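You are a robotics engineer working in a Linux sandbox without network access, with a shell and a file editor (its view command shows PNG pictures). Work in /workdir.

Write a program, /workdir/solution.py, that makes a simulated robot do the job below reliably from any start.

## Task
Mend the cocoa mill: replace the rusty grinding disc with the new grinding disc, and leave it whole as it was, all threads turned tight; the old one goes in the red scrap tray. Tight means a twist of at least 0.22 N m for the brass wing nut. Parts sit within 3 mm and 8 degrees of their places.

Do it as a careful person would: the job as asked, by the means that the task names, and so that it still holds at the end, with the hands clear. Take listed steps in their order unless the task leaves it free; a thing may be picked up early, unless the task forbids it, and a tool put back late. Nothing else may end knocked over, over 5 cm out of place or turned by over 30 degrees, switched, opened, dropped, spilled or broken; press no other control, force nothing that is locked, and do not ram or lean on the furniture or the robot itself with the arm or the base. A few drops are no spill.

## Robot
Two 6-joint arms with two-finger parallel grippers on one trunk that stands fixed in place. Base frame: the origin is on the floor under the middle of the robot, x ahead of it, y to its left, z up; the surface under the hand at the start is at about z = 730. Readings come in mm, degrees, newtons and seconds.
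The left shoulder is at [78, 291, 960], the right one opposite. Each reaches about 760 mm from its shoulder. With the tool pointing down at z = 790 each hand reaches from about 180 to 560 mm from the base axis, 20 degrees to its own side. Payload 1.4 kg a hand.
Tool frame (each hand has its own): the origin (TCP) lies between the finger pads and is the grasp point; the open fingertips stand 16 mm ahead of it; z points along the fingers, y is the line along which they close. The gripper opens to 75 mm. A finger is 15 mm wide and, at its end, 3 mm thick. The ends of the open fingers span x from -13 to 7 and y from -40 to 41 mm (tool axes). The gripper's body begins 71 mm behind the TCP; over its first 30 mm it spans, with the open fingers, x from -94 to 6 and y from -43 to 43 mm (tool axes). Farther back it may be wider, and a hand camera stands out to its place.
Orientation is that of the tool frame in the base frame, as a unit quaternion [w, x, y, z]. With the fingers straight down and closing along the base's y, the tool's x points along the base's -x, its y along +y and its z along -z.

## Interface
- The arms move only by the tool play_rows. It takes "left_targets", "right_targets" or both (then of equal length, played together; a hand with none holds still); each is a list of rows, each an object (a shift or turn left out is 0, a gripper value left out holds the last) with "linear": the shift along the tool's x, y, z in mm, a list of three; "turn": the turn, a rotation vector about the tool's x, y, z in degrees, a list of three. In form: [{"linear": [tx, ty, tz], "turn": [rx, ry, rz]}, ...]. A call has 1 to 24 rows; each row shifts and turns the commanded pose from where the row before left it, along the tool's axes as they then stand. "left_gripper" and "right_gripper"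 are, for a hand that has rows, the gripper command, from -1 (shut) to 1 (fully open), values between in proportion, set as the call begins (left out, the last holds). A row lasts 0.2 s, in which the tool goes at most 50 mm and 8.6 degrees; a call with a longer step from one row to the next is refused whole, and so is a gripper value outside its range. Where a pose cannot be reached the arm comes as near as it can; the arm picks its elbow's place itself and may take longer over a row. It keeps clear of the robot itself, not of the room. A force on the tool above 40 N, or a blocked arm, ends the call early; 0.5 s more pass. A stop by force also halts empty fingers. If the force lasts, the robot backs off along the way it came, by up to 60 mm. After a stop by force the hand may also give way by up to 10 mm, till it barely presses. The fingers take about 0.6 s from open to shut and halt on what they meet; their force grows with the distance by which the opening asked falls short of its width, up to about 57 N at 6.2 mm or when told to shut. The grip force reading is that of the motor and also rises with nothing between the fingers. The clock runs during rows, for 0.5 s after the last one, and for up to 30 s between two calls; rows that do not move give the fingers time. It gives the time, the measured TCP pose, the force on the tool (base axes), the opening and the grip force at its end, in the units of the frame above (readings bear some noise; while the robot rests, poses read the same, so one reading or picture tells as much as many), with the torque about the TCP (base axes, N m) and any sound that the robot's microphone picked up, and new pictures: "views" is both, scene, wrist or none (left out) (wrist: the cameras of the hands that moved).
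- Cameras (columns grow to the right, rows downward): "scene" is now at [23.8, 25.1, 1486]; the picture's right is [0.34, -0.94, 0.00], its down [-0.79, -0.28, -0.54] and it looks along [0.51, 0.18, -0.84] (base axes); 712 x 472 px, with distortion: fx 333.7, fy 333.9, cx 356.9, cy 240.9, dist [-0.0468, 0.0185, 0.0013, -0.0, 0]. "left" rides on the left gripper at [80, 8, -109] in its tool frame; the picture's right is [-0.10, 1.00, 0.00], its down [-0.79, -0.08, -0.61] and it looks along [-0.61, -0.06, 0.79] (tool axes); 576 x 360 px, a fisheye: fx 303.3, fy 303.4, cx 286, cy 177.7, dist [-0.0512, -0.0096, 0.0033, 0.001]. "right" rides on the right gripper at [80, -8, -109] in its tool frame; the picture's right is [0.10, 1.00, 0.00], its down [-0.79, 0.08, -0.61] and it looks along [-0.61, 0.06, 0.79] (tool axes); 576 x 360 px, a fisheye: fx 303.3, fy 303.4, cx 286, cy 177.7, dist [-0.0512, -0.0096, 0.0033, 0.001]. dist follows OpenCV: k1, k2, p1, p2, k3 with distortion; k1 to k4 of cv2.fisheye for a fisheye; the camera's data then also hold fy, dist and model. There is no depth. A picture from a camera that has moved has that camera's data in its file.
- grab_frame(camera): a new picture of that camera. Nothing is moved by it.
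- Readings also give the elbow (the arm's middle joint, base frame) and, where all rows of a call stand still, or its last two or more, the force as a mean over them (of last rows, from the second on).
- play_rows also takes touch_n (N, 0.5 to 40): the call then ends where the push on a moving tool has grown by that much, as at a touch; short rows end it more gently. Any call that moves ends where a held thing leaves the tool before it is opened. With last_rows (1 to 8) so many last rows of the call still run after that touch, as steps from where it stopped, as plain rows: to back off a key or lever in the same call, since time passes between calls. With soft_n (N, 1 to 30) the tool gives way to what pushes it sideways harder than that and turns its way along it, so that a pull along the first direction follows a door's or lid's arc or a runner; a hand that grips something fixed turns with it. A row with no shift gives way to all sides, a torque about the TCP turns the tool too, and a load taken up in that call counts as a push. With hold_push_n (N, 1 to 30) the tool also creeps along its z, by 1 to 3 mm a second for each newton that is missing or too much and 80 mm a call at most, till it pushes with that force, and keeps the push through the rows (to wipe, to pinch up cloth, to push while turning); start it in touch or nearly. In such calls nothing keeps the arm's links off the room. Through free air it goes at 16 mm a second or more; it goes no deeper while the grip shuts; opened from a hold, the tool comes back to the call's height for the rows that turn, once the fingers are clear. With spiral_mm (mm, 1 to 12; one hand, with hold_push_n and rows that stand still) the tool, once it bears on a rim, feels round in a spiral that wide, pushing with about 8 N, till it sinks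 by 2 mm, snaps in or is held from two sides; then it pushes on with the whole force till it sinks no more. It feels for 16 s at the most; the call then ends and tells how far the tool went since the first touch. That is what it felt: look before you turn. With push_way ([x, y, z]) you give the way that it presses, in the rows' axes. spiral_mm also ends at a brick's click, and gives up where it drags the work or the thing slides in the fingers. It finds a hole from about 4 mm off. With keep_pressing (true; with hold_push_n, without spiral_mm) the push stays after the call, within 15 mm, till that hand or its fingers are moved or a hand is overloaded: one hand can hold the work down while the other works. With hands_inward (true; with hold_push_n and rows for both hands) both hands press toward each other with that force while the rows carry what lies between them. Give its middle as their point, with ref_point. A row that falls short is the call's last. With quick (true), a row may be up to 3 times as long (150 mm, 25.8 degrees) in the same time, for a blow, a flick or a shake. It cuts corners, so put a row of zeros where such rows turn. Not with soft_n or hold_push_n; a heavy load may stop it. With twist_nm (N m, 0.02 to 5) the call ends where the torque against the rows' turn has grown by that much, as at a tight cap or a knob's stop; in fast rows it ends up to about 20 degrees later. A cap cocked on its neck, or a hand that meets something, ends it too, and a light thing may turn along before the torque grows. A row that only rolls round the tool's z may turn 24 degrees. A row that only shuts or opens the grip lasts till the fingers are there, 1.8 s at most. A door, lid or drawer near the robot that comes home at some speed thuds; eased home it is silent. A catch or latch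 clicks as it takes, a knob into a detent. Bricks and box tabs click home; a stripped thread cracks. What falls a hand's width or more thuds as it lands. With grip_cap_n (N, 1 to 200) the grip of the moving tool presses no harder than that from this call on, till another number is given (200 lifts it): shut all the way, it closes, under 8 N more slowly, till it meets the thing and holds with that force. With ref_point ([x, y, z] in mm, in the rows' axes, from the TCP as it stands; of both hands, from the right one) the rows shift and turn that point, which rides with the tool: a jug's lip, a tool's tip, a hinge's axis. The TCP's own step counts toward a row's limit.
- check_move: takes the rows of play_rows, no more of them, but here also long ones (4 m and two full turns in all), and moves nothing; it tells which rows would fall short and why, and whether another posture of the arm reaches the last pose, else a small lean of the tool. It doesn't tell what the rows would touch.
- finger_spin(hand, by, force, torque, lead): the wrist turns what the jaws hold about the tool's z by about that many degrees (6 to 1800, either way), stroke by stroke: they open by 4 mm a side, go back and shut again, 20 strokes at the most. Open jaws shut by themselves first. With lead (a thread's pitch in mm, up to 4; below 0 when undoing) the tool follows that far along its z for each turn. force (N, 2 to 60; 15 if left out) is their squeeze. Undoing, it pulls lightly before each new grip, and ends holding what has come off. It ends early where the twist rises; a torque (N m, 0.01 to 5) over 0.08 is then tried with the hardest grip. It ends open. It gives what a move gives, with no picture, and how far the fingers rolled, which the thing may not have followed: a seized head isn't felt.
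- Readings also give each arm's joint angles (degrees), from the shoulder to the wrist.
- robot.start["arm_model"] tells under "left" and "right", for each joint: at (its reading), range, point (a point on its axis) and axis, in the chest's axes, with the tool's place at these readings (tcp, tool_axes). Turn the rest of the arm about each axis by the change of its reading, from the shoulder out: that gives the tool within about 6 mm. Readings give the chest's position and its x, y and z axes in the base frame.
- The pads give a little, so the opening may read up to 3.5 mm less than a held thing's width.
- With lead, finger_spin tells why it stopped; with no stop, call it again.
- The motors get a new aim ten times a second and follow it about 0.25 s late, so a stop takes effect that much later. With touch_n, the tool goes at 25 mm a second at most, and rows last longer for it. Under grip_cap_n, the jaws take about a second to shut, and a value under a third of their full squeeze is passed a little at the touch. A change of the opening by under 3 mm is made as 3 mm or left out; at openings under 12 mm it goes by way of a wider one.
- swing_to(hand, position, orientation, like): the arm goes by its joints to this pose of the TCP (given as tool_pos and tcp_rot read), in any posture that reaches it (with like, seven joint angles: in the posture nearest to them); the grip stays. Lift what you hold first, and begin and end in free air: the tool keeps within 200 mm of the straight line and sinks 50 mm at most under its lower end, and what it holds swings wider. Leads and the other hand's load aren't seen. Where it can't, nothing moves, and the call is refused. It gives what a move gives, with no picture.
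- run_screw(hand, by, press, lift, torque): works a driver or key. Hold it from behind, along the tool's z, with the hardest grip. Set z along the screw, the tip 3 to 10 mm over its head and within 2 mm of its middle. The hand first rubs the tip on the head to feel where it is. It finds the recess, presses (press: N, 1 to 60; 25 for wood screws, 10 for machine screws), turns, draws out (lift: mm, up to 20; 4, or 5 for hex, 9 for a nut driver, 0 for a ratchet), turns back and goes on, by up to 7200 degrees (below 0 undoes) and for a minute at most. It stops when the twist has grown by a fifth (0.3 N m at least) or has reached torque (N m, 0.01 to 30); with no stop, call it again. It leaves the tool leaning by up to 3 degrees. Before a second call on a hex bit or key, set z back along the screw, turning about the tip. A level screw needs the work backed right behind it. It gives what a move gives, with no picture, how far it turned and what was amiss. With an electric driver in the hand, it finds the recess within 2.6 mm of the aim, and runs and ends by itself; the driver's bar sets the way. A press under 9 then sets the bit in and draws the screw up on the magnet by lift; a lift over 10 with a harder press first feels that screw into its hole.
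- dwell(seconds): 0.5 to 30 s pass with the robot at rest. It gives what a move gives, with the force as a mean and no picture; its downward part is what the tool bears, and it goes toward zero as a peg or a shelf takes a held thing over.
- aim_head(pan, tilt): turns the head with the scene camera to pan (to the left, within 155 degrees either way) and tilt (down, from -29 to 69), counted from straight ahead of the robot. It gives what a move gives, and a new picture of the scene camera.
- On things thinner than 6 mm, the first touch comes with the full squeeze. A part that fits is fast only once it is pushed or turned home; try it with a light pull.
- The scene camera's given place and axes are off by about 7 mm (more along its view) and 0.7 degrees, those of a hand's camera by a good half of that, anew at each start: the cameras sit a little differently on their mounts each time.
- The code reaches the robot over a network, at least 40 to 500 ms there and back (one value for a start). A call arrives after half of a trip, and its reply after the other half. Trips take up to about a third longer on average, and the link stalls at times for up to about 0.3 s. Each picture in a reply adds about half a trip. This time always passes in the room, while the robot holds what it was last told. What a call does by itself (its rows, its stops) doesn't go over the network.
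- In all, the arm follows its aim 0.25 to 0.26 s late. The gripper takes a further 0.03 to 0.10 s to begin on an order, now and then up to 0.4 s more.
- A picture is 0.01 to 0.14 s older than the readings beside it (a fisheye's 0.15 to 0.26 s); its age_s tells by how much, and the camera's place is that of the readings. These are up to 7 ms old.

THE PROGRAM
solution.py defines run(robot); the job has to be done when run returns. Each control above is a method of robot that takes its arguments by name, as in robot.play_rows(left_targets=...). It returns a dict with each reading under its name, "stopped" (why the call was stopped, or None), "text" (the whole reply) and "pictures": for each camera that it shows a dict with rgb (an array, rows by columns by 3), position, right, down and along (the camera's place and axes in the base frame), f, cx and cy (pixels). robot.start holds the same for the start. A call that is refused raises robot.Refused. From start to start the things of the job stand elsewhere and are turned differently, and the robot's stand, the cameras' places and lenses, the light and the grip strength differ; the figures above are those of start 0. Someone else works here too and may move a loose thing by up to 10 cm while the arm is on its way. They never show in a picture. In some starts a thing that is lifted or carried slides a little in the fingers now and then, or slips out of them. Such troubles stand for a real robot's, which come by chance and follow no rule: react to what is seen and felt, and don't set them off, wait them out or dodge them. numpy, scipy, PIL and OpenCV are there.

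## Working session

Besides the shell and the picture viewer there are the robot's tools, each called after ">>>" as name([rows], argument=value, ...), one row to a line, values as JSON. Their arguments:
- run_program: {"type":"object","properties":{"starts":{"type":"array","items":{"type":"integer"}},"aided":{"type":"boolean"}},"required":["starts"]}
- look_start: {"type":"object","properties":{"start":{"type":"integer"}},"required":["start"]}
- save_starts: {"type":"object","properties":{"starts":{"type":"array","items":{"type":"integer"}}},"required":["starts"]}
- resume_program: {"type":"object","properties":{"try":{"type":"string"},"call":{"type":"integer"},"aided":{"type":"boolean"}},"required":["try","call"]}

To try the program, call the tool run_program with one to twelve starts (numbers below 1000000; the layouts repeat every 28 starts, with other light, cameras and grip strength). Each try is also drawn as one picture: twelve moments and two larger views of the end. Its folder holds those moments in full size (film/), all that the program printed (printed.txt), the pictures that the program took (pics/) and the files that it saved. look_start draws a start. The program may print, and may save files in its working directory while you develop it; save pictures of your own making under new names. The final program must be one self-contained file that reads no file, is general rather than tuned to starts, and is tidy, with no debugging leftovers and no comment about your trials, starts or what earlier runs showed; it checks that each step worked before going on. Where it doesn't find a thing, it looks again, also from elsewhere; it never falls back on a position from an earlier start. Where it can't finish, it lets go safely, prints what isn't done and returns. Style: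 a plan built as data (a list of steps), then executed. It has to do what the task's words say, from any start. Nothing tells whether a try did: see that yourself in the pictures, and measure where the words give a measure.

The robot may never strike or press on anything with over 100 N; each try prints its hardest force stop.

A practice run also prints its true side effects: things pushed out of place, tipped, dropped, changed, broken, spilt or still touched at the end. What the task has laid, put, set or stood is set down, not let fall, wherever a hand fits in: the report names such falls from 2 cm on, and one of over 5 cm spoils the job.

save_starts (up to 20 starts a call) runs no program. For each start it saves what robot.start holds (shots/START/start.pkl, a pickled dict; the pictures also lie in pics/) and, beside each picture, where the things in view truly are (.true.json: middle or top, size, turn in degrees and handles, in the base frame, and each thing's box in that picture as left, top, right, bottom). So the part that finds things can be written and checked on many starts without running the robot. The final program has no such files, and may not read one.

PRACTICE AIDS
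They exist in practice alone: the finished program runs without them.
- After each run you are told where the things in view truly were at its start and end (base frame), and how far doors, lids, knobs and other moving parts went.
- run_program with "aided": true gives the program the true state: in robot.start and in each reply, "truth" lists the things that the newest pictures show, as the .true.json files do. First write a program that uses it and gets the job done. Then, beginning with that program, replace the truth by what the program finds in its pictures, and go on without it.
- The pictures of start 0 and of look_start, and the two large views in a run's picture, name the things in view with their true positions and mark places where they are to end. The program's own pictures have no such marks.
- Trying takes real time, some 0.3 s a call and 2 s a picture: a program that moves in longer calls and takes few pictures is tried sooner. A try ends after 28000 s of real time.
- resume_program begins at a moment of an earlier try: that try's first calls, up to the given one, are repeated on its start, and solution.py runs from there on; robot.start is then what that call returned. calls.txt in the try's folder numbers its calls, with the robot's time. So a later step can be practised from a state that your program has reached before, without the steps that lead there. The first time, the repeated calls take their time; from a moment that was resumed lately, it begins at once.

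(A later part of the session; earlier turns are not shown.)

```bash
cd /workdir && cat src/f_arm.py && cat build.sh res.sh
```

```text
DOWN = np.diag([-1.0, 1.0, -1.0])
PINCH = np.array([-3.0, 0.0, 6.0])   # the point between the pads, near their ends, where things are held
FINGERTIP = np.array([[5.7, 0.0, 14.6], [-6.3, 0.0, 14.6]])   # its two corners
FULL_OPENING = 75.0
STIFFNESS = np.array([1.4, 1.4, 1.4, 0.17, 0.17, 0.17])   # of the joints, N m per degree
SPREAD = np.array([1.2, 1.2, 1.2, 3, 3, 3, 10, 10, 5])   # by how much the joints and the shoulder's place may be off
LOWERING = np.array([0, 1, 1, -1, 0, 0])   # the way in which the joints turn as the hand comes down


def hand_at(point, yaw, lean=10.0, roll=0.0):
    """The tool's pose with the pinch at a point and the camera looking toward yaw.

    The fingers point that way by lean, and to the left of it by roll."""
    R = rot((0, 0, yaw)) @ rot((roll, 0, 0)) @ rot((0, -lean, 0)) @ DOWN
    return pose(np.asarray(point) - R @ PINCH, R)


def raised(T, height):
    return pose(UP * height) @ T


def over(T, height):
    """The tool's pose drawn back upward, square to the line along which it closes."""
    return pose(height * unit(UP - T[:3, 1] * T[2, 1])) @ T


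def turned(T, centre, angle):
    """The pose after a turn about the upright through centre."""
    return pose(centre, (0, 0, angle)) @ pose(-np.asarray(centre)) @ T


def heading(T):
    """The yaw of a tool's pose, as in hand_at, or of a part's pose."""
    return np.degrees(np.arctan2(-T[0, 1], T[1, 1]))


class Trouble(Exception):
    """A step went wrong."""


class Arm:
    """One arm. Poses are true ones: the motors' offsets, friction and sag are made up for here."""

    def __init__(self, robot, side):
        self.robot, self.side = robot, side
        self.chain = Chain(robot.start, side)
        self.friction = np.array([0.35, 1.1, 1.1, 0.7, 0.55, 0.7])   # degrees by which a moving joint trails
        self.offsets, self.bias, self.lead = np.zeros((3, 6))
        self.shift = np.zeros(3)    # of the robot's frame against that of the things
        self.holds, self.load, self.hold_seen = None, 0.0, False
        self.checked = None     # the pose at which a picture last showed where the hand is
        self.idle_twists = []   # what the wrist's torque read while it turned a loose nut
        self.take(robot.start)
        self.aim, self.goal = self.read, self.pose
        picture = robot.start["pictures"][side]
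        self.lens = Lens(picture)
        self.lensdata = np.r_[self.lens.focal, self.lens.centre, self.lens.dist]  #dev
        self.mount = search(Photo(picture, self.lens), fingers(self.width), inv(camera_pose(picture)) @ self.read,
                            doubt(np.eye(4), (2.5, 2.5, 4.5), 0.25)).pose

    def take(self, reply):
        """Note the readings of a reply."""
        w, x, y, z = reply[self.side + "_tcp_rot"]
        self.read = pose(reply[self.side + "_tool_pos"], Rotation.from_quat([x, y, z, w]).as_matrix())
        self.motors = self.chain.solve(self.read, np.array(reply[self.side + "_joint angles"])[Chain.USED])[0]
        self.width = reply[self.side + "_width"]
        self.force = np.array(reply[self.side + "_contact_force"])
        self.torque = np.array(reply[self.side + "_wrist_torque"])

    @property
    def pose(self):
        return pose(self.shift) @ self.chain.forward(self.motors + self.offsets)[0]

    @property
    def pinch(self):
        return apply(self.pose, PINCH)

    @property
    def miss(self):
        """How far the pinch is from where it was last sent."""
        return self.pinch - apply(self.goal, PINCH)

    def seen_at(self, T):
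        """Take T for the tool's true pose, and the least errors that explain it for the true ones."""
        miss, errors = self.goal @ inv(self.pose), np.r_[self.offsets, self.shift]
        for _ in range(4):
            gap, J = self.chain.gap(pose(-errors[6:]) @ T, self.motors + errors[:6])
            J = np.hstack([J, np.eye(6, 3)])
            errors = SPREAD * (np.linalg.pinv(J * SPREAD) @ (gap + J @ errors))
        self.offsets, self.shift = errors[:6], errors[6:]
        self.goal, self.checked = miss @ self.pose, T

    def joints(self, T, guess=None):
        """The true joint angles for a pose, and how many degrees they stay within their limits."""
        guess = self.motors + self.offsets if guess is None else guess
        return self.chain.solve(pose(-self.shift) @ T, guess, self.offsets)

    def reaching(self, T, guess=None):
        """The same, with the hand leant away from the shoulder as far as it takes to get there."""
        point = apply(T, PINCH)
        axis = unit(np.cross(point - self.chain.base, UP))
        for lean in range(20):
            q, margin = self.joints(pose(point, axis * lean) @ pose(-point) @ T, guess)
            if margin > 1 and q[2] > 20:
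                return q, margin
        return self.joints(T, guess)

    def unsure(self):
        """A measure of how far the pose may be off; it grows with the way since the last picture."""
        if self.checked is None:
            return 1.8
        way = inv(self.checked) @ self.pose
        return min(1.0, 0.5 + np.linalg.norm(way[:3, 3]) / 200 + np.linalg.norm(rotvec(way[:3, :3])) / 200)

    def bearing(self, point):
        return np.degrees(np.arctan2(*(point[:2] - self.chain.base[:2])[::-1]))

    def swivel(self, T):
        """How far the hand is turned from looking away from the shoulder."""
        return wrap(heading(T) - self.bearing(apply(T, PINCH)))

    def posture(self, T):
        """The joint angles and their margin for a pose, wherever the arm now is."""
        turn = self.chain.axes[0, 2]
        return self.joints(T, [turn * self.bearing(T[:3, 3]), 35, 80, 60, 90, -turn * self.swivel(T)])

    def room(self, T):
        """How many degrees the joints would stay within their limits at this pose."""
        q, margin = self.posture(T)
        return min(margin, (q[2] - 20) / 2)

    def rows(self, aims):
        steps = [inv(a) @ b for a, b in zip([self.aim, *aims], aims)]
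        return {self.side + "_targets": [{"linear": s[:3, 3].tolist(), "turn": rotvec(s[:3, :3]).tolist()}
                                         for s in steps]}

    def reaches(self, poses):
        """Whether the robot itself finds the way through these poses free."""
        aims = [self.chain.forward(self.posture(T)[0] - self.offsets)[0] for T in poses]
        try:
            return "short" not in self.robot.check_move(**self.rows(aims))["text"]
        except self.robot.Refused:
            return False

    def play(self, aims, opening=None, **options):
        """Send the motors' aims as rows; a stop or a fall short of them is trouble."""
        aims = self.within_row_limits(aims, 3 if options.get("quick") else 1)
        if opening is not None:
            options[self.side + "_gripper"] = 2 * opening / FULL_OPENING - 1
        for first in range(0, len(aims), 24):
            reply = self.robot.play_rows(**self.rows(aims[first:first + 24]), **options)
            self.aim = aims[:first + 24][-1]
            self.take(reply)
            if reply["stopped"] or "out of reach" in reply["text"]:
                self.aim, self.goal, self.lead = self.read, self.pose, np.zeros(6)
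                raise Trouble(reply["stopped"] or "the arm could not reach a pose")

    def within_row_limits(self, aims, scale):
        out = []
        for last, aim in zip([self.aim, *aims], aims):
            shift, spin = aim[:3, 3] - last[:3, 3], rotvec(aim[:3, :3] @ last[:3, :3].T)
            n = int(max(np.linalg.norm(shift) / 48, np.linalg.norm(spin) / 8.4) / scale) + 1
            out += [pose(last[:3, 3] + shift * t, rot(spin * t) @ last[:3, :3]) for t in np.arange(1, n + 1) / n]
        return out

    def aim_for(self, q, lead):
        """The motors' aims that bring the joints to q, with the load, when they arrive from the side of lead."""
        T, points, axes = self.chain.forward(q)
        sag = np.cross(axes, apply(T, PINCH) - points)[:, 2] / 1000 * self.load / STIFFNESS
        return q - self.offsets + self.bias + sag + lead * self.friction

    def move(self, *poses, pace=25.0, turn_pace=7.0, rest=1, free=True, **options):
        """Carry the pinch along straight lines through the poses; in free air, learn how the joints trail."""
        q, room = self.reaching(self.goal)
        aims, last, lead, run = [], self.goal, self.lead, np.zeros(6)
        for T in poses:
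            a, b, spin = apply(last, PINCH), apply(T, PINCH), rotvec(T[:3, :3] @ last[:3, :3].T)
            n = int(max(np.linalg.norm(b - a) / pace, np.linalg.norm(spin) / turn_pace)) + 1
            for t in np.arange(1, n + 1) / n:
                R = rot(spin * t) @ last[:3, :3]
                ahead, margin = self.reaching(pose(a + (b - a) * t - R @ PINCH, R), q)
                if margin < min(-8, room - 5):
                    raise Trouble("a pose is out of reach")
                lead = np.clip(lead + (ahead - q) / 0.2, -1, 1)
                run = np.where(run * (ahead - q) > 0, run, 0) + ahead - q
                q = ahead
                aims.append(self.chain.forward(self.aim_for(q, lead))[0])
            last = T
        self.goal, self.lead = last, lead
        self.play(aims + aims[-1:] * rest, **options)
        if free:
            lack = np.where(np.abs(run) > 1.5, q - self.offsets - self.motors, 0).clip(-1.5, 1.5)
            self.bias = self.bias + 0.4 * lack
            self.friction = (self.friction + 0.15 * lead * lack).clip(0.1, 2.0)

    def trim(self, T, depth=0.0):
        """Back off and come down on a pose anew, aiming off by what was lacking, and go on by depth.

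        Every joint arrives from its own side and on the move, so that it trails alike each time."""
        now = self.chain.solve(self.aim, self.motors)[0]
        q = self.reaching(self.goal)[0]
        self.bias = self.bias + now - self.aim_for(q, self.lead) + 0.7 * (q - self.offsets - self.motors)
        self.goal, self.lead = raised(T, -depth), np.where(LOWERING, LOWERING, np.where(self.lead < 0, -1, 1))
        q, margin = self.reaching(T, q)
        if margin < -8:
            raise Trouble("a pose is out of reach")
        down = self.chain.solve(raised(self.chain.forward(q)[0], -1), q)[0] - q
        aim, run_up = self.aim_for(q, self.lead), -self.lead * (2 * self.friction + 0.9)
        back = aim - 6 * down + run_up
        path = [np.where(LOWERING, back, now)] * 2 + [back - run_up * t for t in (0, 0, 0.4, 0.8, 1)]
        path += [aim + down * s for s in np.linspace(-4, depth, int(depth / 2) + 3)]
        self.play([self.chain.forward(q)[0] for q in path + path[-1:]])

    def grip(self, opening, rows=4):
        self.play([self.aim] * rows, opening)

    def swing(self, T):
        """Go to a pose in free air; the motors' aim is known exactly afterwards."""
        T = pose(-self.shift) @ T
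        x, y, z, w = Rotation.from_matrix(T[:3, :3]).as_quat()
        reply = self.robot.swing_to(hand=self.side, position=T[:3, 3].tolist(), orientation=[w, x, y, z],
                                    like=np.insert(self.motors, 2, 0).tolist())
        self.take(reply)
        self.aim = self.read if reply["stopped"] else T
        self.goal, self.bias, self.lead = self.pose, np.zeros(6), np.zeros(6)
# build.sh [settings]: dev build
(cat src/[a-w]_*.py | sed 's/^    job = Job(robot)$/    job = job if SNAP else Job(robot)/'; cat src/y_dev.py; echo "$1"; cat $2 src/z_dev.py) > solution.py; python3 -m py_compile solution.py
# res.sh RUN START CALL [settings] [extra file]
d=/workdir/runs/$(printf %03d $1)_start$2
sh build.sh "SNAP='$d/snap_$3.pkl'; $4" $5; basename $d
```

```bash
cd /workdir && cat src/h_bench.py
```

```text
LEANS = (10, 17, 24, 32, 40, 0, -12, -20, -28, -34)


def level(T, z):
    """The pose set upright at a height."""
    return pose((*T[:2, 3], z), (0, 0, heading(T)))


def hand_points(opening, margin=0):
    """Points of the fingers, and of the gripper's body, camera and wrist grown by a margin, in the tool's frame."""
    blocks = [((-94, 7), (-47, 47), (-105, -60)), ((45, 100), (-25, 25), (-130, -92)), ((-40, 40), (-40, 40), (-230, -120))]
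    points = [solid.edges[::2, :3] for solid in fingers(opening)]
    for block in blocks:
        axes = [np.linspace(low - margin, high + margin, int((high - low) / 12) + 2) for low, high in block]
        points.append(np.stack(np.meshgrid(*axes), -1).reshape(-1, 3))
    return np.vstack(points)


class Thing:
    """A thing of the job, and where it is believed to be."""

    TILTS = list(itertools.product((0, -20, 20), (0, 45, 90, 125, 180)))

    def __init__(self, name, solids, period, pinch=0.0, width=0.0, weight=0.0, holes=(0,)):
        self.name, self.solids = name, solids
        self.shell = solids     # the solids by whose edges it is recognised
        self.period = period    # the turn after which it looks the same; 0 for a round thing
        self.pinch, self.width, self.weight = pinch, width, weight
        self.points = np.vstack([solid.edges[::2, :3] for solid in solids])
        self.holes = np.array([(0, y, 0) for y in holes])
        self.middle = self.points.mean(0)
        self.size = np.linalg.norm(self.points - self.middle, axis=1).mean()
        self.pose, self.in_hand, self.mounted = None, None, False
        self.lost = False       # it is no longer at its pose
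        self.askew = False      # it lies as it fell
        self.upturned = False   # it is a disc that fell on its hub
        self.failed = []        # the tool's poses with which it could not be picked up
        self.slack = 12.0       # by how many millimetres the pose may be off

    @property
    def opening(self):
        """How wide the fingers are opened to go round it."""
        return self.width + 22

    def yaws(self, step=15):
        return range(0, self.period or 1, step)

    def attitudes(self):
        """The ways in which it may lie after a fall."""
        return [rot((0, 0, yaw)) @ rot((pitch, 0, 0)) @ rot((0, roll, 0))
                for pitch, roll in self.TILTS for yaw in range(0, 360, 12)]

    def plausible(self, view, fits):
        """Those of the fits that nothing else in the view speaks against."""
        return fits

    def fit_askew(self, view, T, scale, among):
        """The best fit near a pose, free to tilt."""
        centred = placed(self.solids, pose(-self.middle))
        fit = view.fit(centred, T @ pose(self.middle), 2.5 * scale, scale * np.array([4, 4, 3 * bool(self.period)]), among)
        fit.pose = fit.pose @ pose(-self.middle)
        return fit

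    def resting(self, T, z=TABLE_Z):
        """The pose raised or lowered till the thing touches a height."""
        return raised(T, z - apply(T, self.points)[:, 2].min())

    @property
    def flat(self):
        """Whether it lies so that only fingertips that touch the ground can take it."""
        return False

    def lie(self, T):
        """Take T for the pose in which it lies after a fall."""
        self.pose = T

    def grips(self, bearing):
        """The arguments of grip_pose with which a hand from this bearing might take it, each after its cost."""
        yaws = heading(self.pose) + np.array([0, 180]) if self.period else bearing + np.arange(-90, 91, 30)
        for yaw, lean in itertools.product(yaws, LEANS):
            awkward = max(0, slant(-self.grip_pose(yaw, lean)[:3, 2] @ self.pose[:3, :3]) - 58)
            yield abs(lean - 10) + abs(wrap(yaw - bearing)) / 6 + 3 * awkward, (yaw, lean)

    def grip_pose(self, yaw, lean, roll=0):
        """The tool's pose for holding it, with the yaw nearest to the given one."""
        centre = apply(self.pose, UP * self.pinch)
        if self.period:
            yaw += wrap(heading(self.pose) - yaw, 180)
        T = hand_at(centre + UP * (max(0, lean - 17) / 12 + abs(roll) / 6), yaw, lean, roll)
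        if not self.askew:
            return T
        across, axis = T[:3, 1], self.pose[:3, 2]
        if not self.flat:
            line = self.pose[:3, 1] * (self.pose[:3, 1] @ across) if self.period else across - axis * (axis @ across)
            T = pose(centre, bend(across, line)) @ pose(-centre) @ T
        tip = min(apply(T, FINGERTIP), key=lambda corner: corner[2])
        ground = max(TABLE_Z, apply(self.pose, self.points)[:, 2].min()) + 2.5
        return pose((*centre[:2], ground) - tip) @ T if self.flat else raised(T, max(0, ground - tip[2]))

    def grasp(self, T):
        """The tool's pose in the thing's frame, once the fingers have shut at T."""
        return inv(self.pose) @ T

    def width_in(self, grasp):
        return self.width

    def handy(self, grasp):
        """Whether it can be fitted from this grasp, and not merely be set down."""
        return slant(-grasp[:3, 2]) < 42 and grasp[2, 0] < 0.26

    def footing(self, grasp, clearance):
        """Its pose on the table, as nearly upright as a hand with this grasp and clearance can set it."""
        hand = hand_points(self.opening)
        hand = apply(grasp, hand[hand[:, 2] < -20])
        poses = [self.resting(pose(turn=share * rotvec(bend(-grasp[:3, 2], UP)))) for share in np.linspace(0, 1, 40)]
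        return next((T for T in poses if apply(T, hand)[:, 2].min() > TABLE_Z + clearance), poses[-1])


class Nut(Thing):
    """A wing nut. It is taken by the wing tips or, where the hand has no room for that, by its hub."""

    def __init__(self, name):
        super().__init__(name, NUT, 180, 17, 42, 0.3)

    @property
    def flat(self):
        return self.askew and slant(self.pose[:3, 2]) > 60

    def grips(self, bearing):
        yield from super().grips(bearing)
        if not self.askew:
            for side, lean, roll in itertools.product(range(4), LEANS, (0, 12, -12)):
                yaw = heading(self.pose) + 90 * side
                if roll or side % 2:
                    cost = 30 + abs(lean - 10) + abs(wrap(yaw - bearing)) / 6 + 2 * abs(roll)
                    yield cost, (yaw, lean, roll, side % 2)

    def grip_pose(self, yaw, lean, roll=0, by_hub=False):
        if not by_hub:
            return super().grip_pose(yaw, lean, roll)
        yaw += wrap(heading(self.pose) + 90 - yaw, 180)
        return hand_at(apply(self.pose, UP * (12.5 + abs(roll) / 4)), yaw, lean, roll)

    def width_in(self, grasp):
        return 18 if abs(grasp[0, 1]) > 0.8 else self.width

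    def handy(self, grasp):
        return super().handy(grasp) and (self.flat or abs(grasp[1, 1]) > 0.99)


class Disc(Thing):
    """A grinding disc. It is taken by its hub or, when it has fallen on that, from the side by its rim."""

    TILTS = [(0, roll) for roll in (0, 12, 25, 40, 60, 155, 168, 180)]

    def __init__(self, name, material):
        super().__init__(name, disc_of(material), 0, 18, HUB, 4.0)

    @property
    def opening(self):
        return 36 if self.upturned else super().opening

    def plausible(self, view, fits):
        """The underside is told by the dark hole in its middle; of a circle's two tilts, the flat one is likelier."""
        def shows_hole(fit):
            pixels = view.lens.project(apply(fit.pose, np.vstack([ring(3, 1.5, sides=6), ring(15, 1.5, sides=18)])))
            light = view.photo.sample(view.photo.features, pixels[None])[0, :, 0]
            return fit.score > 0.45 and np.median(light[:6]) < np.percentile(light[6:], 25) - 0.5

        tilts = {fit: slant((inv(view.world) @ fit.pose)[:3, 2]) for fit in fits}
        upturned = [fit for fit in fits if tilts[fit] > 90 and shows_hole(fit)]
        best = max((fit.score for fit in upturned), default=0)
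        flat = [fit for fit in upturned if tilts[fit] > 170 and fit.score > best - 0.1]
        return flat or upturned or [fit for fit in fits if tilts[fit] < 90]

    def lie(self, T):
        self.pose, self.upturned = T, T[2, 2] < 0
        self.width = PLATE if self.upturned else HUB

    def grips(self, bearing):
        if not self.upturned:
            yield from super().grips(bearing)
            return
        for swivel, lean in itertools.product(range(-75, 76, 15), (55, -55, 47, -47)):
            across = self.grip_pose(bearing + swivel, lean)[:3, 1]
            yield abs(swivel) / 3 + 150 * (1 - abs(across @ self.pose[:3, 2])), (bearing + swivel, lean)

    def grip_pose(self, yaw, lean, roll=0):
        """For the rim the hand is rolled onto its side; the lean's sign tells onto which."""
        if not self.upturned:
            return super().grip_pose(yaw, lean, roll)
        axis, ahead = self.pose[:3, 2], rot((0, 0, yaw))[:, 0]
        point = apply(self.pose, UP * PLATE / 2) - 33 * unit(ahead - axis * (axis @ ahead)) + 4 * UP
        return hand_at(point, yaw, abs(lean)) @ pose(PINCH, (0, 0, 90 * np.sign(lean))) @ pose(-PINCH)

    def grasp(self, T):
        grasp = super().grasp(T)
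        if not self.upturned:
            return grasp
        R = bend(grasp[:3, 1], UP * np.sign(grasp[2, 1])) @ grasp[:3, :3]
        return pose(UP * PLATE / 2 - 37 * R[:, 2] - R @ PINCH, R)


class Bench:
    """The table with the things on it, as the cameras show it."""

    def __init__(self, robot):
        self.robot = robot
        self.arms = [Arm(robot, "left"), Arm(robot, "right")]
        self.mill = Thing("mill", MILL, 360)
        self.tray = Thing("scrap tray", TRAY, 90)
        self.tray.shell = TRAY_SHELL
        self.old, self.new = Disc("rusty disc", "rust"), Disc("new disc", "steel")
        self.bridge = Thing("bridge", BRIDGE, 180, 39, 23, 3.5, (STUD_Y, -STUD_Y))
        self.nuts = [Nut("first wing nut"), Nut("second wing nut")]
        self.things = [self.mill, self.tray, self.old, self.new, self.bridge, *self.nuts]
        self.bare = np.zeros(GRID.shape[:2], bool)

    def at(self, y, z, yaw=0.0):
        """A pose in the mill's frame."""
        return self.mill.pose @ pose((0, y, z), (0, 0, yaw))

    def standing(self, *but):
        return [t for t in self.things if t.pose is not None and t.in_hand is None and not t.lost and t not in but]

    @staticmethod
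    def seated(part, height):
        return part.mounted and part.pose[2, 3] < TABLE_Z + height + 2.7

    def scrapped(self):
        if self.old.upturned:
            return self.in_tray(self.old.pose, 48)
        return not self.old.askew and self.in_tray(self.old.pose, 22)

    def in_tray(self, T, within):
        return np.abs((inv(self.tray.pose) @ T)[:2, 3]).max() < within

    def in_the_way(self, part):
        """Whether a part lies on the mill, the tray or the new disc."""
        points = apply(part.pose, part.points)
        return any(self.footprint(apply(thing.pose, thing.points))[cells(points)].any()
                   for thing in (self.mill, self.tray, self.new))

    def nearest_arm(self, point):
        """The arm nearest to a point, with the other one taken out of its way."""
        arm, other = sorted(self.arms, key=lambda each: np.linalg.norm((point - each.chain.base)[:2]))
        self.rest(other)
        return arm

    def rest(self, arm):
        """Take an arm out of the way."""
        side = np.sign(arm.chain.base[1])
        home = hand_at((260, side * 400, 950), side * 20)
        if np.linalg.norm(arm.pinch - apply(home, PINCH)) > 30:
            if self.mill.pose is None:
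                arm.move(home)
            else:
                self.travel(arm, home)
            arm.swing(home)

    # Seeing

    def head_view(self, pan=0.0, tilt=56.0):
        for arm in self.arms:
            if not arm.holds:
                self.rest(arm)
        self.robot.aim_head(pan=pan, tilt=tilt)
        picture = self.robot.grab_frame(camera="scene")["pictures"]["scene"]
        view = View(picture, Lens(picture), inv(camera_pose(picture)), doubt(np.eye(4), (5, 5, 7), 0.7))
        if self.mill.pose is not None:
            self.anchor(view)
        return view

    def chart(self):
        """See where the table is bare."""
        tint, shown = self.head_view().top()
        bare = np.linalg.norm(ndimage.uniform_filter(tint, (3, 3, 1)) - TINT["table"][1:], axis=-1) < 0.13
        self.bare = ndimage.binary_closing(bare & shown)

    def anchor(self, view, *but):
        """Correct a view by the mill, if it shows it."""
        mill = self.mill
        parts = [thing for thing in self.standing(*but) if thing.mounted]
        solids = sum((placed(part.solids, inv(mill.pose) @ part.pose) for part in parts), MILL)
        among = self.standing(mill, *parts)
        fit = view.fit(solids, mill.pose, among=among)
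        if fit.score < 0.52 and fit.length > 60:
            starts = [view.candidates(solids, [mill.pose], 60, count=1)[0][1]]
            starts += [pose(20 * rot((0, 0, yaw))[:, 0]) @ mill.pose for yaw in range(0, 360, 60)]
            for start in starts:
                moved = copy.copy(view)
                moved.world = view.world @ start @ inv(mill.pose)
                other = moved.fit(solids, mill.pose, among=among)
                if other.score > max(fit.score + 0.02, 0.5) and other.length > 0.6 * fit.length:
                    fit = other
                if fit.score > 0.56:
                    break
        view.say = '%.2f/%.0f' % (fit.score, fit.length)  #dev
        if fit.score < 0.45 or fit.length < 45:
            return False
        view.accept(fit)
        view.world = fit.pose @ inv(mill.pose)
        return True

    def spot(self, view, thing, near, radius):
        """The best fit of a thing within radius of a point, if there is a good one."""
        solids = thing.shell
        poses = [pose((*near[:2], TABLE_Z), (0, 0, yaw)) for yaw in thing.yaws()]
        fits = [(alike, view.fit(solids, T, (4, 4, 0), (0, 0, 8 * bool(thing.period)), self.standing(thing)))
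                for alike, T in view.candidates(solids, poses, radius, self.standing(thing))]
        alike, fit = max(fits, key=lambda item: item[0] + item[1].score)
        print('  spot', thing.name, '%.2f %.2f' % (alike, fit.score), (inv(view.world) @ fit.pose)[:3, 3])  #dev
        return fit if alike > 0.55 and fit.score > 0.45 else None

    def find(self, thing):
        """Find a thing that stands anywhere on the table."""
        for pan, tilt in ((0, 56), (-25, 50), (25, 50), (0, 66)):
            view = self.head_view(pan, tilt)
            fit = self.spot(view, thing, (420, 0), 600)
            if fit:
                thing.pose, thing.slack, thing.lost = level(inv(view.world) @ fit.pose, TABLE_Z), 5.0, False
                return
        raise Trouble(f"the {thing.name} is not to be seen")

    def hand_view(self, arm):
        picture = self.robot.grab_frame(camera=arm.side)["pictures"][arm.side]
        ways = arm.unsure() * doubt(arm.mount @ pose((-20, 0, -60)), 4, 1.5)
        return View(picture, arm.lens, arm.mount @ inv(arm.pose), ways, [(fingers(arm.width), arm.mount)])

    def review(self):
        """Find again the things that are no longer where they were."""
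        view = self.head_view()
        for thing in self.standing(self.mill):
            if not thing.mounted and not thing.askew:
                fit = view.fit(thing.shell, thing.pose, (2, 2, 0), (0, 0, 3 * bool(thing.period)), self.standing(thing))
                print('  review', thing.name, '%.2f' % fit.score)  #dev
                thing.lost = fit.score < 0.45
        if self.tray.lost:
            self.find(self.tray)
        for thing in self.things:
            if thing.lost:
                self.hunt(thing)

    def traces(self, view, thing):
        return Traces(view, thing, self.standing(), self.bare, self.heights(0))

    def hunt(self, thing):
        """Find a part however it lies: close by, where the head's camera shows traces of it, then from the sides."""
        near, first = thing.pose[:3, 3], (0, 50, -50)[len(thing.failed) % 3]
        for radius, swivel in ((0, first), (200, 0), (200, 75), (200, -75), (600, 0)):
            points = [near] if swivel or not radius else []
            if radius:
                traces = self.traces(self.head_view(), thing)
                points = [traces.points[pixel] for pixel in traces.blobs(near, radius, 2)] + points
            for point in points:
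                T = self.inspect(thing, point, swivel, thing.pose)
                if T is not None and np.linalg.norm((T[:3, 3] - point)[:2]) > 45:
                    closer = self.inspect(thing, T[:3, 3], 0, T)
                    T = T if closer is None else closer
                if T is not None:
                    return self.found(thing, T)
        raise Trouble(f"the {thing.name} is not to be seen")

    def inspect(self, thing, point, swivel, guess):
        """The pose of a lost part, if a hand above a point sees it."""
        view = self.hover(on_table(point[:2]), swivel)
        if view is None:
            return None
        traces = self.traces(view, thing)
        fit = traces.explain(traces.blobs(point, 150, 2), [guess])
        self.robot.note('hunt', thing=thing.name, state=freeze(self), world=view.world, ways=view.ways, hand=view.hand[0][1], point=point, table=traces.table)  #dev
        print('  hunt', self.robot.n, thing.name, point, *['| %.2f %.2f %.0f %.2f %s tilt %.0f' % (*r[:4], r[4][:3, 3], slant(r[4][:3, 2])) for r in traces.table[:1]], bool(fit))  #dev
        return inv(view.world) @ fit.pose if fit else None

    def hover(self, point, swivel):
        """A view of a point on the table from a hand above it, if one gets there."""
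        arm = self.nearest_arm(point)
        top, ahead = self.heights(10), unit((point - arm.chain.base) * (1, 1, 0))
        for back, lean in ((0, 0), (20, 10), (50, 20), (90, 30), (-50, -10)):
            T = hand_at(point + 150 * UP - back * ahead, arm.bearing(point) + swivel, lean)
            if self.depth(top, apply(T, hand_points(FULL_OPENING))) < -20 and arm.room(T) > 2 and arm.reaches([T]):
                self.travel(arm, T)
                view = self.hand_view(arm)
                if self.anchor(view):
                    arm.seen_at(inv(view.world) @ arm.mount)
                return view
        return None

    def found(self, thing, T):
        """Take T for the pose of a lost part: it is still on its seat, stands on the table, or lies askew."""
        upright = slant(T[:3, 2]) < 6
        thing.lost, thing.slack = False, 4.0
        thing.mounted = thing.mounted and upright and np.linalg.norm((T - thing.pose)[:3, 3] * (1, 1, 0.4)) < 4
        thing.askew = not (thing.mounted or upright and T[2, 3] < TABLE_Z + 6 and not self.in_tray(T, 60))
        if thing.mounted:
            thing.pose = pose((*thing.pose[:2, 3], T[2, 3]), (0, 0, heading(T)))
        else:
            thing.lie(T if thing.askew else level(T, TABLE_Z))

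    def look(self, arm, thing=None):
        """Correct the hand's pose, and those of what it holds and of a thing; say if the thing or the mill was seen."""
        view = self.hand_view(arm)
        before = arm.pinch; say = ''  #dev
        if arm.holds:
            arm.hold_seen = self.check_hold(arm, view)
            say += ' held %.2f' % self.held_score  #dev
        anchored = self.anchor(view, thing)
        seen = self.sight(view, thing) if thing else anchored
        say += ' %s %.2f' % (thing.name, self.sight_score) if thing else ''  #dev
        if anchored or seen:
            arm.seen_at(inv(view.world) @ arm.mount)
        if arm.holds:
            arm.holds.pose = arm.pose @ arm.holds.in_hand
        self.robot.note('look', side=arm.side, world=view.world, X=arm.mount, width=arm.width, poses={t.name: t.pose for t in self.things}, held=arm.holds and arm.holds.name, say=view.say + say, jump=arm.pinch - before)  #dev
        return seen

    def sight(self, view, thing):
        """Correct a thing's pose by a view, and the view by the thing."""
        if thing.askew:
            fit = thing.fit_askew(view, thing.pose, 1, self.standing(thing))
            self.sight_score = fit.score  #dev
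            if fit.score > 0.4:
                thing.pose = view.accept(fit)
            return fit.score > 0.4
        turn = (0, 0, 10 * bool(thing.period))
        shift = (0.3, 0.3, 1.5) if thing.mounted else (thing.slack, thing.slack, 0)
        fit = view.fit(thing.shell, thing.pose, shift, turn, self.standing(thing))
        if fit.score < 0.45:
            if thing.mounted:
                fits = [view.fit(thing.shell, thing.pose @ pose(turn=(0, 0, yaw)), (0.3, 0.3, 3), turn,
                                 self.standing(thing)) for yaw in thing.yaws(45)]
            else:
                fits = [self.spot(view, thing, thing.pose[:3, 3], 130) or fit]
            fit = max(fit, *fits, key=lambda f: f.score)
        self.sight_score = fit.score  #dev
        if fit.score < 0.4:
            return False
        if thing.mounted:
            T = inv(view.world) @ fit.pose
            thing.pose = pose((*thing.pose[:2, 3], T[2, 3]), (0, 0, heading(T) if thing.period else 0))
        else:
            thing.pose, thing.slack = level(view.accept(fit), thing.pose[2, 3]), 3.0
            view.world = fit.pose @ inv(thing.pose)
        return True

    def check_hold(self, arm, view):
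        """See how a thing sits between the fingers; say if that could be made out."""
        thing, among, fits = arm.holds, view.scene(self.standing()), []
        pinch = arm.mount @ pose(PINCH)
        for scale, swing in ((1, 0), (3, 0), (3, -35), (3, 35), (3, -70), (3, 70)):
            guess = pinch @ pose(turn=(0, swing, 0)) @ pose(-PINCH) @ thing.in_hand
            fit = search(view.photo, thing.solids, guess, scale * doubt(pinch, (1.5, 0.7, 1.5), (1.5, 3, 2)), among)
            fits.append((fit.score - 0.03 * (scale > 1) - 0.05 * bool(swing), fit.pose))
            if fits[-1][0] > 0.48:
                break
        score, T = max(fits, key=lambda item: item[0])
        self.held_score = score  #dev
        if score > 0.4:
            thing.in_hand = inv(arm.mount) @ T
        view.hand.append((thing.solids, arm.mount @ thing.in_hand))
        return score > 0.4

    # Finding room

    @staticmethod
    def footprint(points):
        hull = cv2.convexHull(np.column_stack(cells(points)[::-1]).astype(np.int32))
        return cv2.fillConvexPoly(np.zeros(GRID.shape[:2], np.uint8), hull, 1) > 0

    def heights(self, margin, *but):
        """The top view of what a hand has to pass over, widened by a margin."""
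        covers = []
        for thing in self.things:
            for solid in thing.solids if thing.pose is not None and not thing.lost else []:
                corners = apply(thing.pose, solid.corners)
                covers.append((self.footprint(corners), corners[:, 2].max() if thing in self.standing(*but) else 0))
        known = ndimage.binary_dilation(np.any([cover for cover, _ in covers], 0), iterations=5)
        backdrop = ~np.logical_or.accumulate(self.bare[::-1])[::-1] & (GRID[..., 0] > self.mill.pose[0, 3] + 150)
        table = ndimage.binary_erosion(self.footprint(GRID[self.bare]), iterations=7)
        clutter = ndimage.binary_opening(~self.bare & ~known & (table | backdrop), np.ones((3, 3)))
        top = TABLE_Z + clutter * np.clip(2.5 * CELL * np.cumsum(backdrop & self.bare.any(0), 0), 22, 270)
        for cover, height in covers:
            top[cover] = np.maximum(top[cover], height)
        top[GRID[..., 0] < 160] = 850
        size = 2 * round(margin / CELL) + 1
        return cv2.dilate(top, cv2.getStructuringElement(cv2.MORPH_ELLIPSE, (size, size)))

    @staticmethod
    def depth(top, points):
        """By how much the points have to rise to be over the heights."""
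        return (top[cells(points)] - points[:, 2]).max()

    def travel(self, arm, T):
        """Go to a pose over whatever lies between, no higher than needed."""
        points = hand_points(arm.width)
        if arm.holds:
            points = np.vstack([points, apply(arm.holds.in_hand, arm.holds.points)])
        top, start = self.heights(18), arm.goal
        a, b = apply(start, PINCH), apply(T, PINCH)
        tilt_a, tilt_b = (rot((0, 0, -heading(P))) @ P[:3, :3] for P in (start, T))
        swivels, on_its_side = (arm.swivel(start), arm.swivel(T)), max(abs(start[2, 1]), abs(T[2, 1])) > 0.3
        n = int(max(np.linalg.norm(b - a) / 12, abs(swivels[1] - swivels[0]) / 6)) + 2
        path = []
        for t in np.linspace(0, 1, n):
            point = a + (b - a) * t
            R = (rot((0, 0, arm.bearing(point) + np.interp(t, (0, 1), swivels)))
                 @ rot(rotvec(tilt_b @ tilt_a.T) * t) @ tilt_a)
            if on_its_side:
                R = bend(R[:, 2], unit((1 - t) * start[:3, 2] + t * T[:3, 2])) @ R
            path.append(pose(point - R @ PINCH, R))
        need = ndimage.maximum_filter1d([P[2, 3] + self.depth(top, apply(P, points)) + 25 for P in path], 3)
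        need = np.minimum(np.maximum.accumulate(need), np.maximum.accumulate(need[::-1])[::-1])
        arm.move(*[raised(P, max(0, z - P[2, 3])) for P, z in zip(path, need)], T, rest=2)

    def allows(self, arm, thing, poses, top, points, spare):
        """Whether the arm can come down on a thing and have it at these poses of the tool, with degrees to spare."""
        if any(self.depth(top, apply(T, points)) > -1 for T in (over(poses[0], 45), *poses)):
            return False
        above = raised(poses[0], max(45, TABLE_Z + 115 + thing.pinch - poses[0][2, 3]))
        return all(arm.room(T) > spare for T in (above, *poses)) and arm.reaches([above, *poses])

    def grips(self, thing, top):
        """The arms and the grips with which a thing might be taken, the handiest first."""
        centre, bulk, options = apply(thing.pose, UP * thing.pinch), hand_points(thing.opening - 2, 10), []
        for arm in self.arms:
            distance = np.linalg.norm(centre[:2] - arm.chain.base[:2])
            for cost, grip in thing.grips(arm.bearing(centre)):
                T = thing.grip_pose(*grip)
                cramped = np.clip(self.depth(top, apply(T, bulk)) + 1, 0, 10)
                failures = sum(np.linalg.norm(rotvec(T[:3, :3] @ F[:3, :3].T)) < 12 for F in thing.failed)
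                options.append((cost + distance / 12 + 5 * cramped + 15 * failures, arm, grip))
        return [option[1:] for option in sorted(options, key=lambda option: option[0])]

    @staticmethod
    def facing(arm, grasp, point, swivel):
        """The upright pose at a point for which the hand has this swivel."""
        return pose(point, (0, 0, arm.bearing(point) + swivel - heading(grasp)))

    def free_places(self, arm, thing, grasp, clearance=8):
        """Poses on the bare table near the mill, those first that are roomy and well within reach."""
        room = ndimage.distance_transform_edt(self.bare & (self.heights(0) <= TABLE_Z)) * CELL
        footing, options = thing.footing(grasp, clearance), []
        wanted = 42 + slant(footing[:3, 2]) / 2
        for xy in GRID[::5, ::5][room[::5, ::5] > 30]:
            distance = np.linalg.norm(xy - self.mill.pose[:2, 3])
            reach = np.linalg.norm(xy - arm.chain.base[:2])
            for swivel in range(-100, 101, 20) if distance < 280 and reach < 600 else ():
                place = self.facing(arm, footing @ grasp, (*xy, 0), swivel) @ footing
                gap = room[cells(apply(place, thing.points[::3]))].min()
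                if gap > 18:
                    cost = (distance + 4 * max(0, wanted - gap) + abs(swivel) / 4 + abs(reach - 380) / 3
                            + 2 * max(0, 325 - xy[0]) + 2 * max(0, reach - 470))
                    options.append((cost, place))
        return [[place] for _, place in sorted(options, key=lambda option: option[0])]

    def any_places(self, arm, thing, grasp):
        """Free places, and after them those on which the thing is left more and more tilted."""
        for clearance in (8, 26, 55):
            yield from self.free_places(arm, thing, grasp, clearance)

    def place_for(self, arm, thing, grasp, places, spares=(7, 0)):
        """The first of the places to which the thing can be brought; each is a list of the poses that it goes through."""
        top, options = self.heights(4, thing), list(places(arm, thing, grasp))
        for spare, margin in itertools.product(spares, (10, 0)):
            points = hand_points(thing.opening - 2, margin)
            for poses in options:
                if self.allows(arm, thing, [T @ grasp for T in poses], top, points, spare):
                    return poses[0]
        return None

    def route(self, thing, places, any_grasp=False):
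        """An arm and a grip with which a thing can be brought to one of the places, if there are any."""
        top, points = self.heights(4, thing), hand_points(thing.opening - 2)
        for spare, (arm, grip) in itertools.product((9, 2), self.grips(thing, top)):
            T = thing.grip_pose(*grip)
            grasp = thing.grasp(T)
            if ((any_grasp or thing.handy(grasp)) and self.allows(arm, thing, [T], top, points, min(spare, 5))
                    and self.place_for(arm, thing, grasp, places, [spare]) is not None):
                return arm, grip
        return None

    def shared_places(self, arm, thing, grasp):
        """Free places, those first that both arms reach with ease."""
        def reach(poses):
            return max(440, *(np.linalg.norm(poses[0][:2, 3] - each.chain.base[:2]) for each in self.arms))

        return sorted(self.free_places(arm, thing, grasp), key=reach)
```

```bash
cd /workdir && cat src/e_models.py src/w_run.py src/y_dev.py src/z_dev.py && cat t21.py t37.py
```

```text
# The parts, each in its own frame: millimetres, z up, the origin in the middle of its foot.
TABLE_Z = 730.0
STUD_Y, STUD_TOP, POST_TOP, BAR_TOP, STONE_TOP, SPINDLE_TOP, TRAY_FLOOR = 64.0, 97.0, 66.0, 89.0, 46.0, 60.0, 4.0
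PLATE, HUB = 5.5, 30.0   # a disc's thickness, and the width of its hub


def wing(side):
    a = np.arange(16) * np.pi / 8
    edge = [(7, 3), (7, 11), *zip(15.2 + 6.1 * np.cos(a), 17 + 6.1 * np.sin(a))]
    return Solid([(x, side * y, z) for x in (-2.1, 2.1) for y, z in edge], "brass")


def disc_of(material):
    return [lathe([(45, 0), (45, PLATE)], material, sides=72), lathe([(HUB / 2, PLATE), (HUB / 2, 24)], material)]


def squares(sections, material, rounding=0.0):
    """A solid through squares, each given by its half width and height."""
    arc = np.radians([0, 30, 60, 90])
    return Solid([(a * (half - rounding * (1 - np.cos(t))), b * (half - rounding * (1 - np.sin(t))), z)
                  for half, z in sections for a in (1, -1) for b in (1, -1) for t in arc], material)


NUT = [lathe([(9, 0), (9, 11)], "brass", bores=[ring(4.2, 11, sides=16)]), wing(1), wing(-1)]
TRAY_SHELL = [squares([(61, 0), (62, 21)], "red", rounding=8)]
TRAY = [box((-61, 61), (-61, 61), (0, TRAY_FLOOR), "red")] + [
    box(*sides, (0, 21), "red") for wall in ((59, 62), (-62, -59)) for sides in ((wall, (-58, 58)), ((-58, 58), wall))]
BRIDGE = [box((-11, 11), (-75, 75), (11, 23), "steel", bores=[ring(4.5, 23, y, 16) for y in (STUD_Y, -STUD_Y)]),
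          lathe([(11.4, 35.3), (11.4, 46)], "steel"),
          lathe([(7, 23), (7, 35.3)], "steel", sides=12, traced=False)]
MILL = [box((-59.7, 59.7), (-75, 75), (0, 14), "wood"),
        lathe([(28, 14), (47, 39.8), (45, 45.4)], "steel", sides=72),
        squares([(6, 45), (6, 57.3), (3.6, SPINDLE_TOP - 0.5)], "steel"),
        Solid(np.vstack([ring(r, x, sides=24)[:, ::-1] + 21.3 * UP for r, x in ((10.8, 40), (19.3, 84))]), "steel")]
for _y in (STUD_Y, -STUD_Y):
    BRIDGE += [lathe([(9.5, 0), (9.5, 11)], "steel", _y)]
    MILL += [box((-12, 12), np.sign(_y) * np.array([75, 98]), (0, 1.6), "steel"),
             box((-8.5, 8.5), np.sign(_y) * np.array([40, 60]), (26, 38.4), "steel"),
             lathe([(9.4, 23), (9.4, POST_TOP)], "steel", _y),
             lathe([(3.9, POST_TOP), (3.9, STUD_TOP - 1), (3.1, STUD_TOP)], "steel", _y, sides=24)]


def fingers(width):
    """The gripper in the tool's frame."""
    sections = [(14.6, 5.7, -6.3, 0.1, 2.8), (-9.5, 4.9, -24.5, 0.0, 7.5),
                (-41.0, 6.1, -62.1, 4.4, 19.1), (-57.0, 6.1, -90.0, 4.4, 25.0)]
    solids = []
    for side in (1, -1):
        cuts = [[(x, side * (width / 2 + y), z)
                 for x, y in ((front, inner), (back, inner), (front, outer), (back, min(outer, 8)))]
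                for z, front, back, inner, outer in sections]
        solids += [Solid(cuts[k] + cuts[k + 1], "finger", traced=k < 2) for k in range(3)]
    return solids + [box((-94, 7), (-60, 60), (-120, -57), "finger", traced=False)]


def placed(solids, T):
    """Copies of the solids, moved by T."""
    out = [copy.copy(solid) for solid in solids]
    for s in out:
        normals = s.planes[:, :3] @ T[:3, :3].T
        s.planes = np.c_[normals, s.planes[:, 3] - normals @ T[:3, 3]]
        s.middle, s.corners = apply(T, s.middle), apply(T, s.corners)
        turned = s.edges[:, 3:12].reshape(-1, 3) @ T[:3, :3].T
        s.edges = np.c_[apply(T, s.edges[:, :3]), turned.reshape(-1, 9), s.edges[:, 12]]
    return out


PLAN = [
    ("find the mill, the scrap tray and the new disc", Job.survey),
    ("take off the first wing nut", Job.take_off_nut, 0),
    ("take off the second wing nut", Job.take_off_nut, 1),
    ("take off the bridge", Job.take_off_bridge),
    ("put the rusty disc in the scrap tray", Job.scrap_old_disc),
    ("put the new disc on the spindle", Job.fit_new_disc),
    ("put the bridge back", Job.fit_bridge),
    ("screw on the first wing nut", Job.fit_nut, 0),
    ("screw on the second wing nut", Job.fit_nut, 1),
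    ("check that the first wing nut is still tight", Job.fit_nut, 0),
    ("draw back and look the work over", Job.stand_clear),
]
ATTEMPTS = 10


def succeeds(robot, words, action, *arguments):
    try:
        action(*arguments)
        return True
    except (Trouble, robot.Refused) as trouble:
        print(f"Could not {words}: {trouble}")
        print('   at call', robot.n); _tb.print_exc(limit=-4, file=_sys.stdout) if VERBOSE else 0  #dev
        return False


def run(robot):
    if SNAP: job, first = restore(robot, SNAP)  #dev
    else: first = 0  #dev
    job = Job(robot)
    for number, (words, step, *arguments) in enumerate(PLAN):
        if number < first: continue  #dev
        snapshot(job, number)  #dev
        if number >= LAST: return  #dev
        for attempt in range(ATTEMPTS):
            ready = attempt == 0 or succeeds(robot, "get ready again", job.recover)
            if ready and succeeds(robot, words, step, job, *arguments):
                break
            if STOP: return snapshot(job, number)  #dev
        else:
            for arm in job.bench.arms:
                succeeds(robot, "let go", job.hands.abandon, arm)
            print("Not done:", "; ".join(later[0] for later in PLAN[number:]))
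            return
    print("The mill is mended.")

import sys as _sys
VERBOSE, STOP, LAST, SNAP = False, False, 99, None
def _state(o):
    return {k:(v.name if isinstance(v,Thing) else v) for k,v in o.__dict__.items() if isinstance(v,(np.ndarray,float,int,bool,str,type(None),Thing)) or k=='idle_twists'}
def snapshot(job,i):
    import pickle
    b=job.bench
    pickle.dump(dict(i=i,bare=b.bare,arms=[_state(a) for a in b.arms],things=[_state(t) for t in b.things]),open('snap_%d.pkl'%b.robot.n,'wb'))
    print('== step',i,PLAN[i][0],'call',b.robot.n)
def resumed(robot,job):
    return restore(robot,SNAP) if SNAP else (job,0)
def restore(robot,path):
    import pickle,os
    s=pickle.load(open(path,'rb'));now=robot.start
    robot.start=pickle.load(open('/workdir/shots/0/start.pkl','rb'));job=Job(robot);robot.start=now;b=job.bench;b.bare=s['bare']
    robot.n=int(path.split('_')[-1][:-4])
    for t,d in zip(b.things,s['things']): t.__dict__.update({k:v for k,v in d.items() if k in('pose','in_hand','mounted','slack','lost','askew','upturned','width')})
    for a,d in zip(b.arms,s['arms']):
        a.__dict__.update(d);a.holds=[t for t in b.things if t.name==d['holds']][0] if d['holds'] else None
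        a.chain=Chain(now,a.side);a.take(now)
        if 'lensdata' in d: a.lens.focal,a.lens.centre,a.lens.dist=d['lensdata'][:2],d['lensdata'][2:4],d['lensdata'][4:];a.lens._rays=None
    return job,s['i']

def freeze(b):
    return dict(bare=np.packbits(b.bare),things=[_state(t) for t in b.things],widths=[a.width for a in b.arms])


import pickle as _pk, traceback as _tb, time as _tm
np.set_printoptions(precision=1, suppress=True, linewidth=170)
class _Log:
    def __init__(s, robot):
        s._r = robot; s.start = robot.start; s.Refused = robot.Refused
        s._f = open('log.pkl', 'wb'); s.n = 0; s.truth = None; s._put('start', {}, robot.start)
    def _put(s, name, kw, r):
        r = dict(r)
        if r.get('pictures'):
            r['pictures'] = {c: {**p, 'rgb': cv2.imencode('.png', p['rgb'])[1]} for c, p in r['pictures'].items()}
        _pk.dump((s.n, name, kw, r), s._f); s._f.flush()
    def note(s, tag, **kw):
        _pk.dump((s.n, 'note', tag, kw), s._f); s._f.flush()
    def __getattr__(s, name):
        def call(**kw):
            r = getattr(s._r, name)(**kw); s.n += 1; s._put(name, kw, r); s.truth = r.get('truth') or getattr(s, 'truth', None); return r
        return call
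_print = print
def print(*a, **k):
    s = ' '.join(map(str, a))
    with open('dev.txt', 'a') as f: f.write(s + '\n')
    if s.startswith(('Could not', 'Not done', 'The mill')): _print(s[:150])
_run = run
def run(robot):
    _run(_Log(robot))
import sys
from lg import *
run,start,a,b=map(int,sys.argv[1:5]);names=sys.argv[5:] 
L=load(run,start)
for e in L:
    if a<=e[0]<=b:
        if e[1]=='note':
            print('      note',e[3]['say'],e[3]['jump']);continue
        r=e[3];kw=e[2]
        side='left' if 'left_targets' in kw or kw.get('camera')=='left' or kw.get('hand')=='left' else 'right'
        n=len(kw.get(side+'_targets',[]))
        s='%d %s %s n=%d t=%.1f'%(e[0],e[1][:5],side[0],n,r.get('clock',0))
        if side+'_tool_pos' in r: s+=' %s w%.1f g%.0f F%s'%(np.array(r[side+'_tool_pos']),r[side+'_width'],r[side+'_gripper_force'],np.array(r[side+'_contact_force']))
        if r.get('stopped'): s+=' STOP '+r['stopped'][:60]
        for t in r.get('truth') or []:
            if any(k in t['name'] for k in names): s+=' | '+str({k:v for k,v in t.items() if k in('middle','turn')})
        print(s)
from off import *
np.set_printoptions(precision=1,suppress=True,linewidth=170)
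for start,call,snap in ((27,319,288),(14,260,167),(14,249,167)):
    job=offline(37,start,snap);arm=job.bench.arms[1];L=load(37,start)
    e=[e for e in L if e[0]==call and e[1]=='play_rows'][0]
    p=[x for x in L if x[0]==call-1 and x[1]=='play_rows'][0]
    arm.take(p[3]);T=arm.read;q=arm.motors
    print(start,call,{k:v for k,v in e[2].items() if 'targets' not in k},p[3]['right_joint angles'],'->',e[3]['right_joint angles'],e[3]['stopped'],e[3]['clock']-p[3]['clock'])
    print([l for l in e[3]['text'].split('\n') if not l.startswith(('left_','right_','chest','head','clock'))])
    for r in e[2]['right_targets']:
        T=T@pose(r['linear'],r['turn']);q,m=arm.chain.solve(T,q);print('  ',apply(T,PINCH),q,'%.0f'%m)
```

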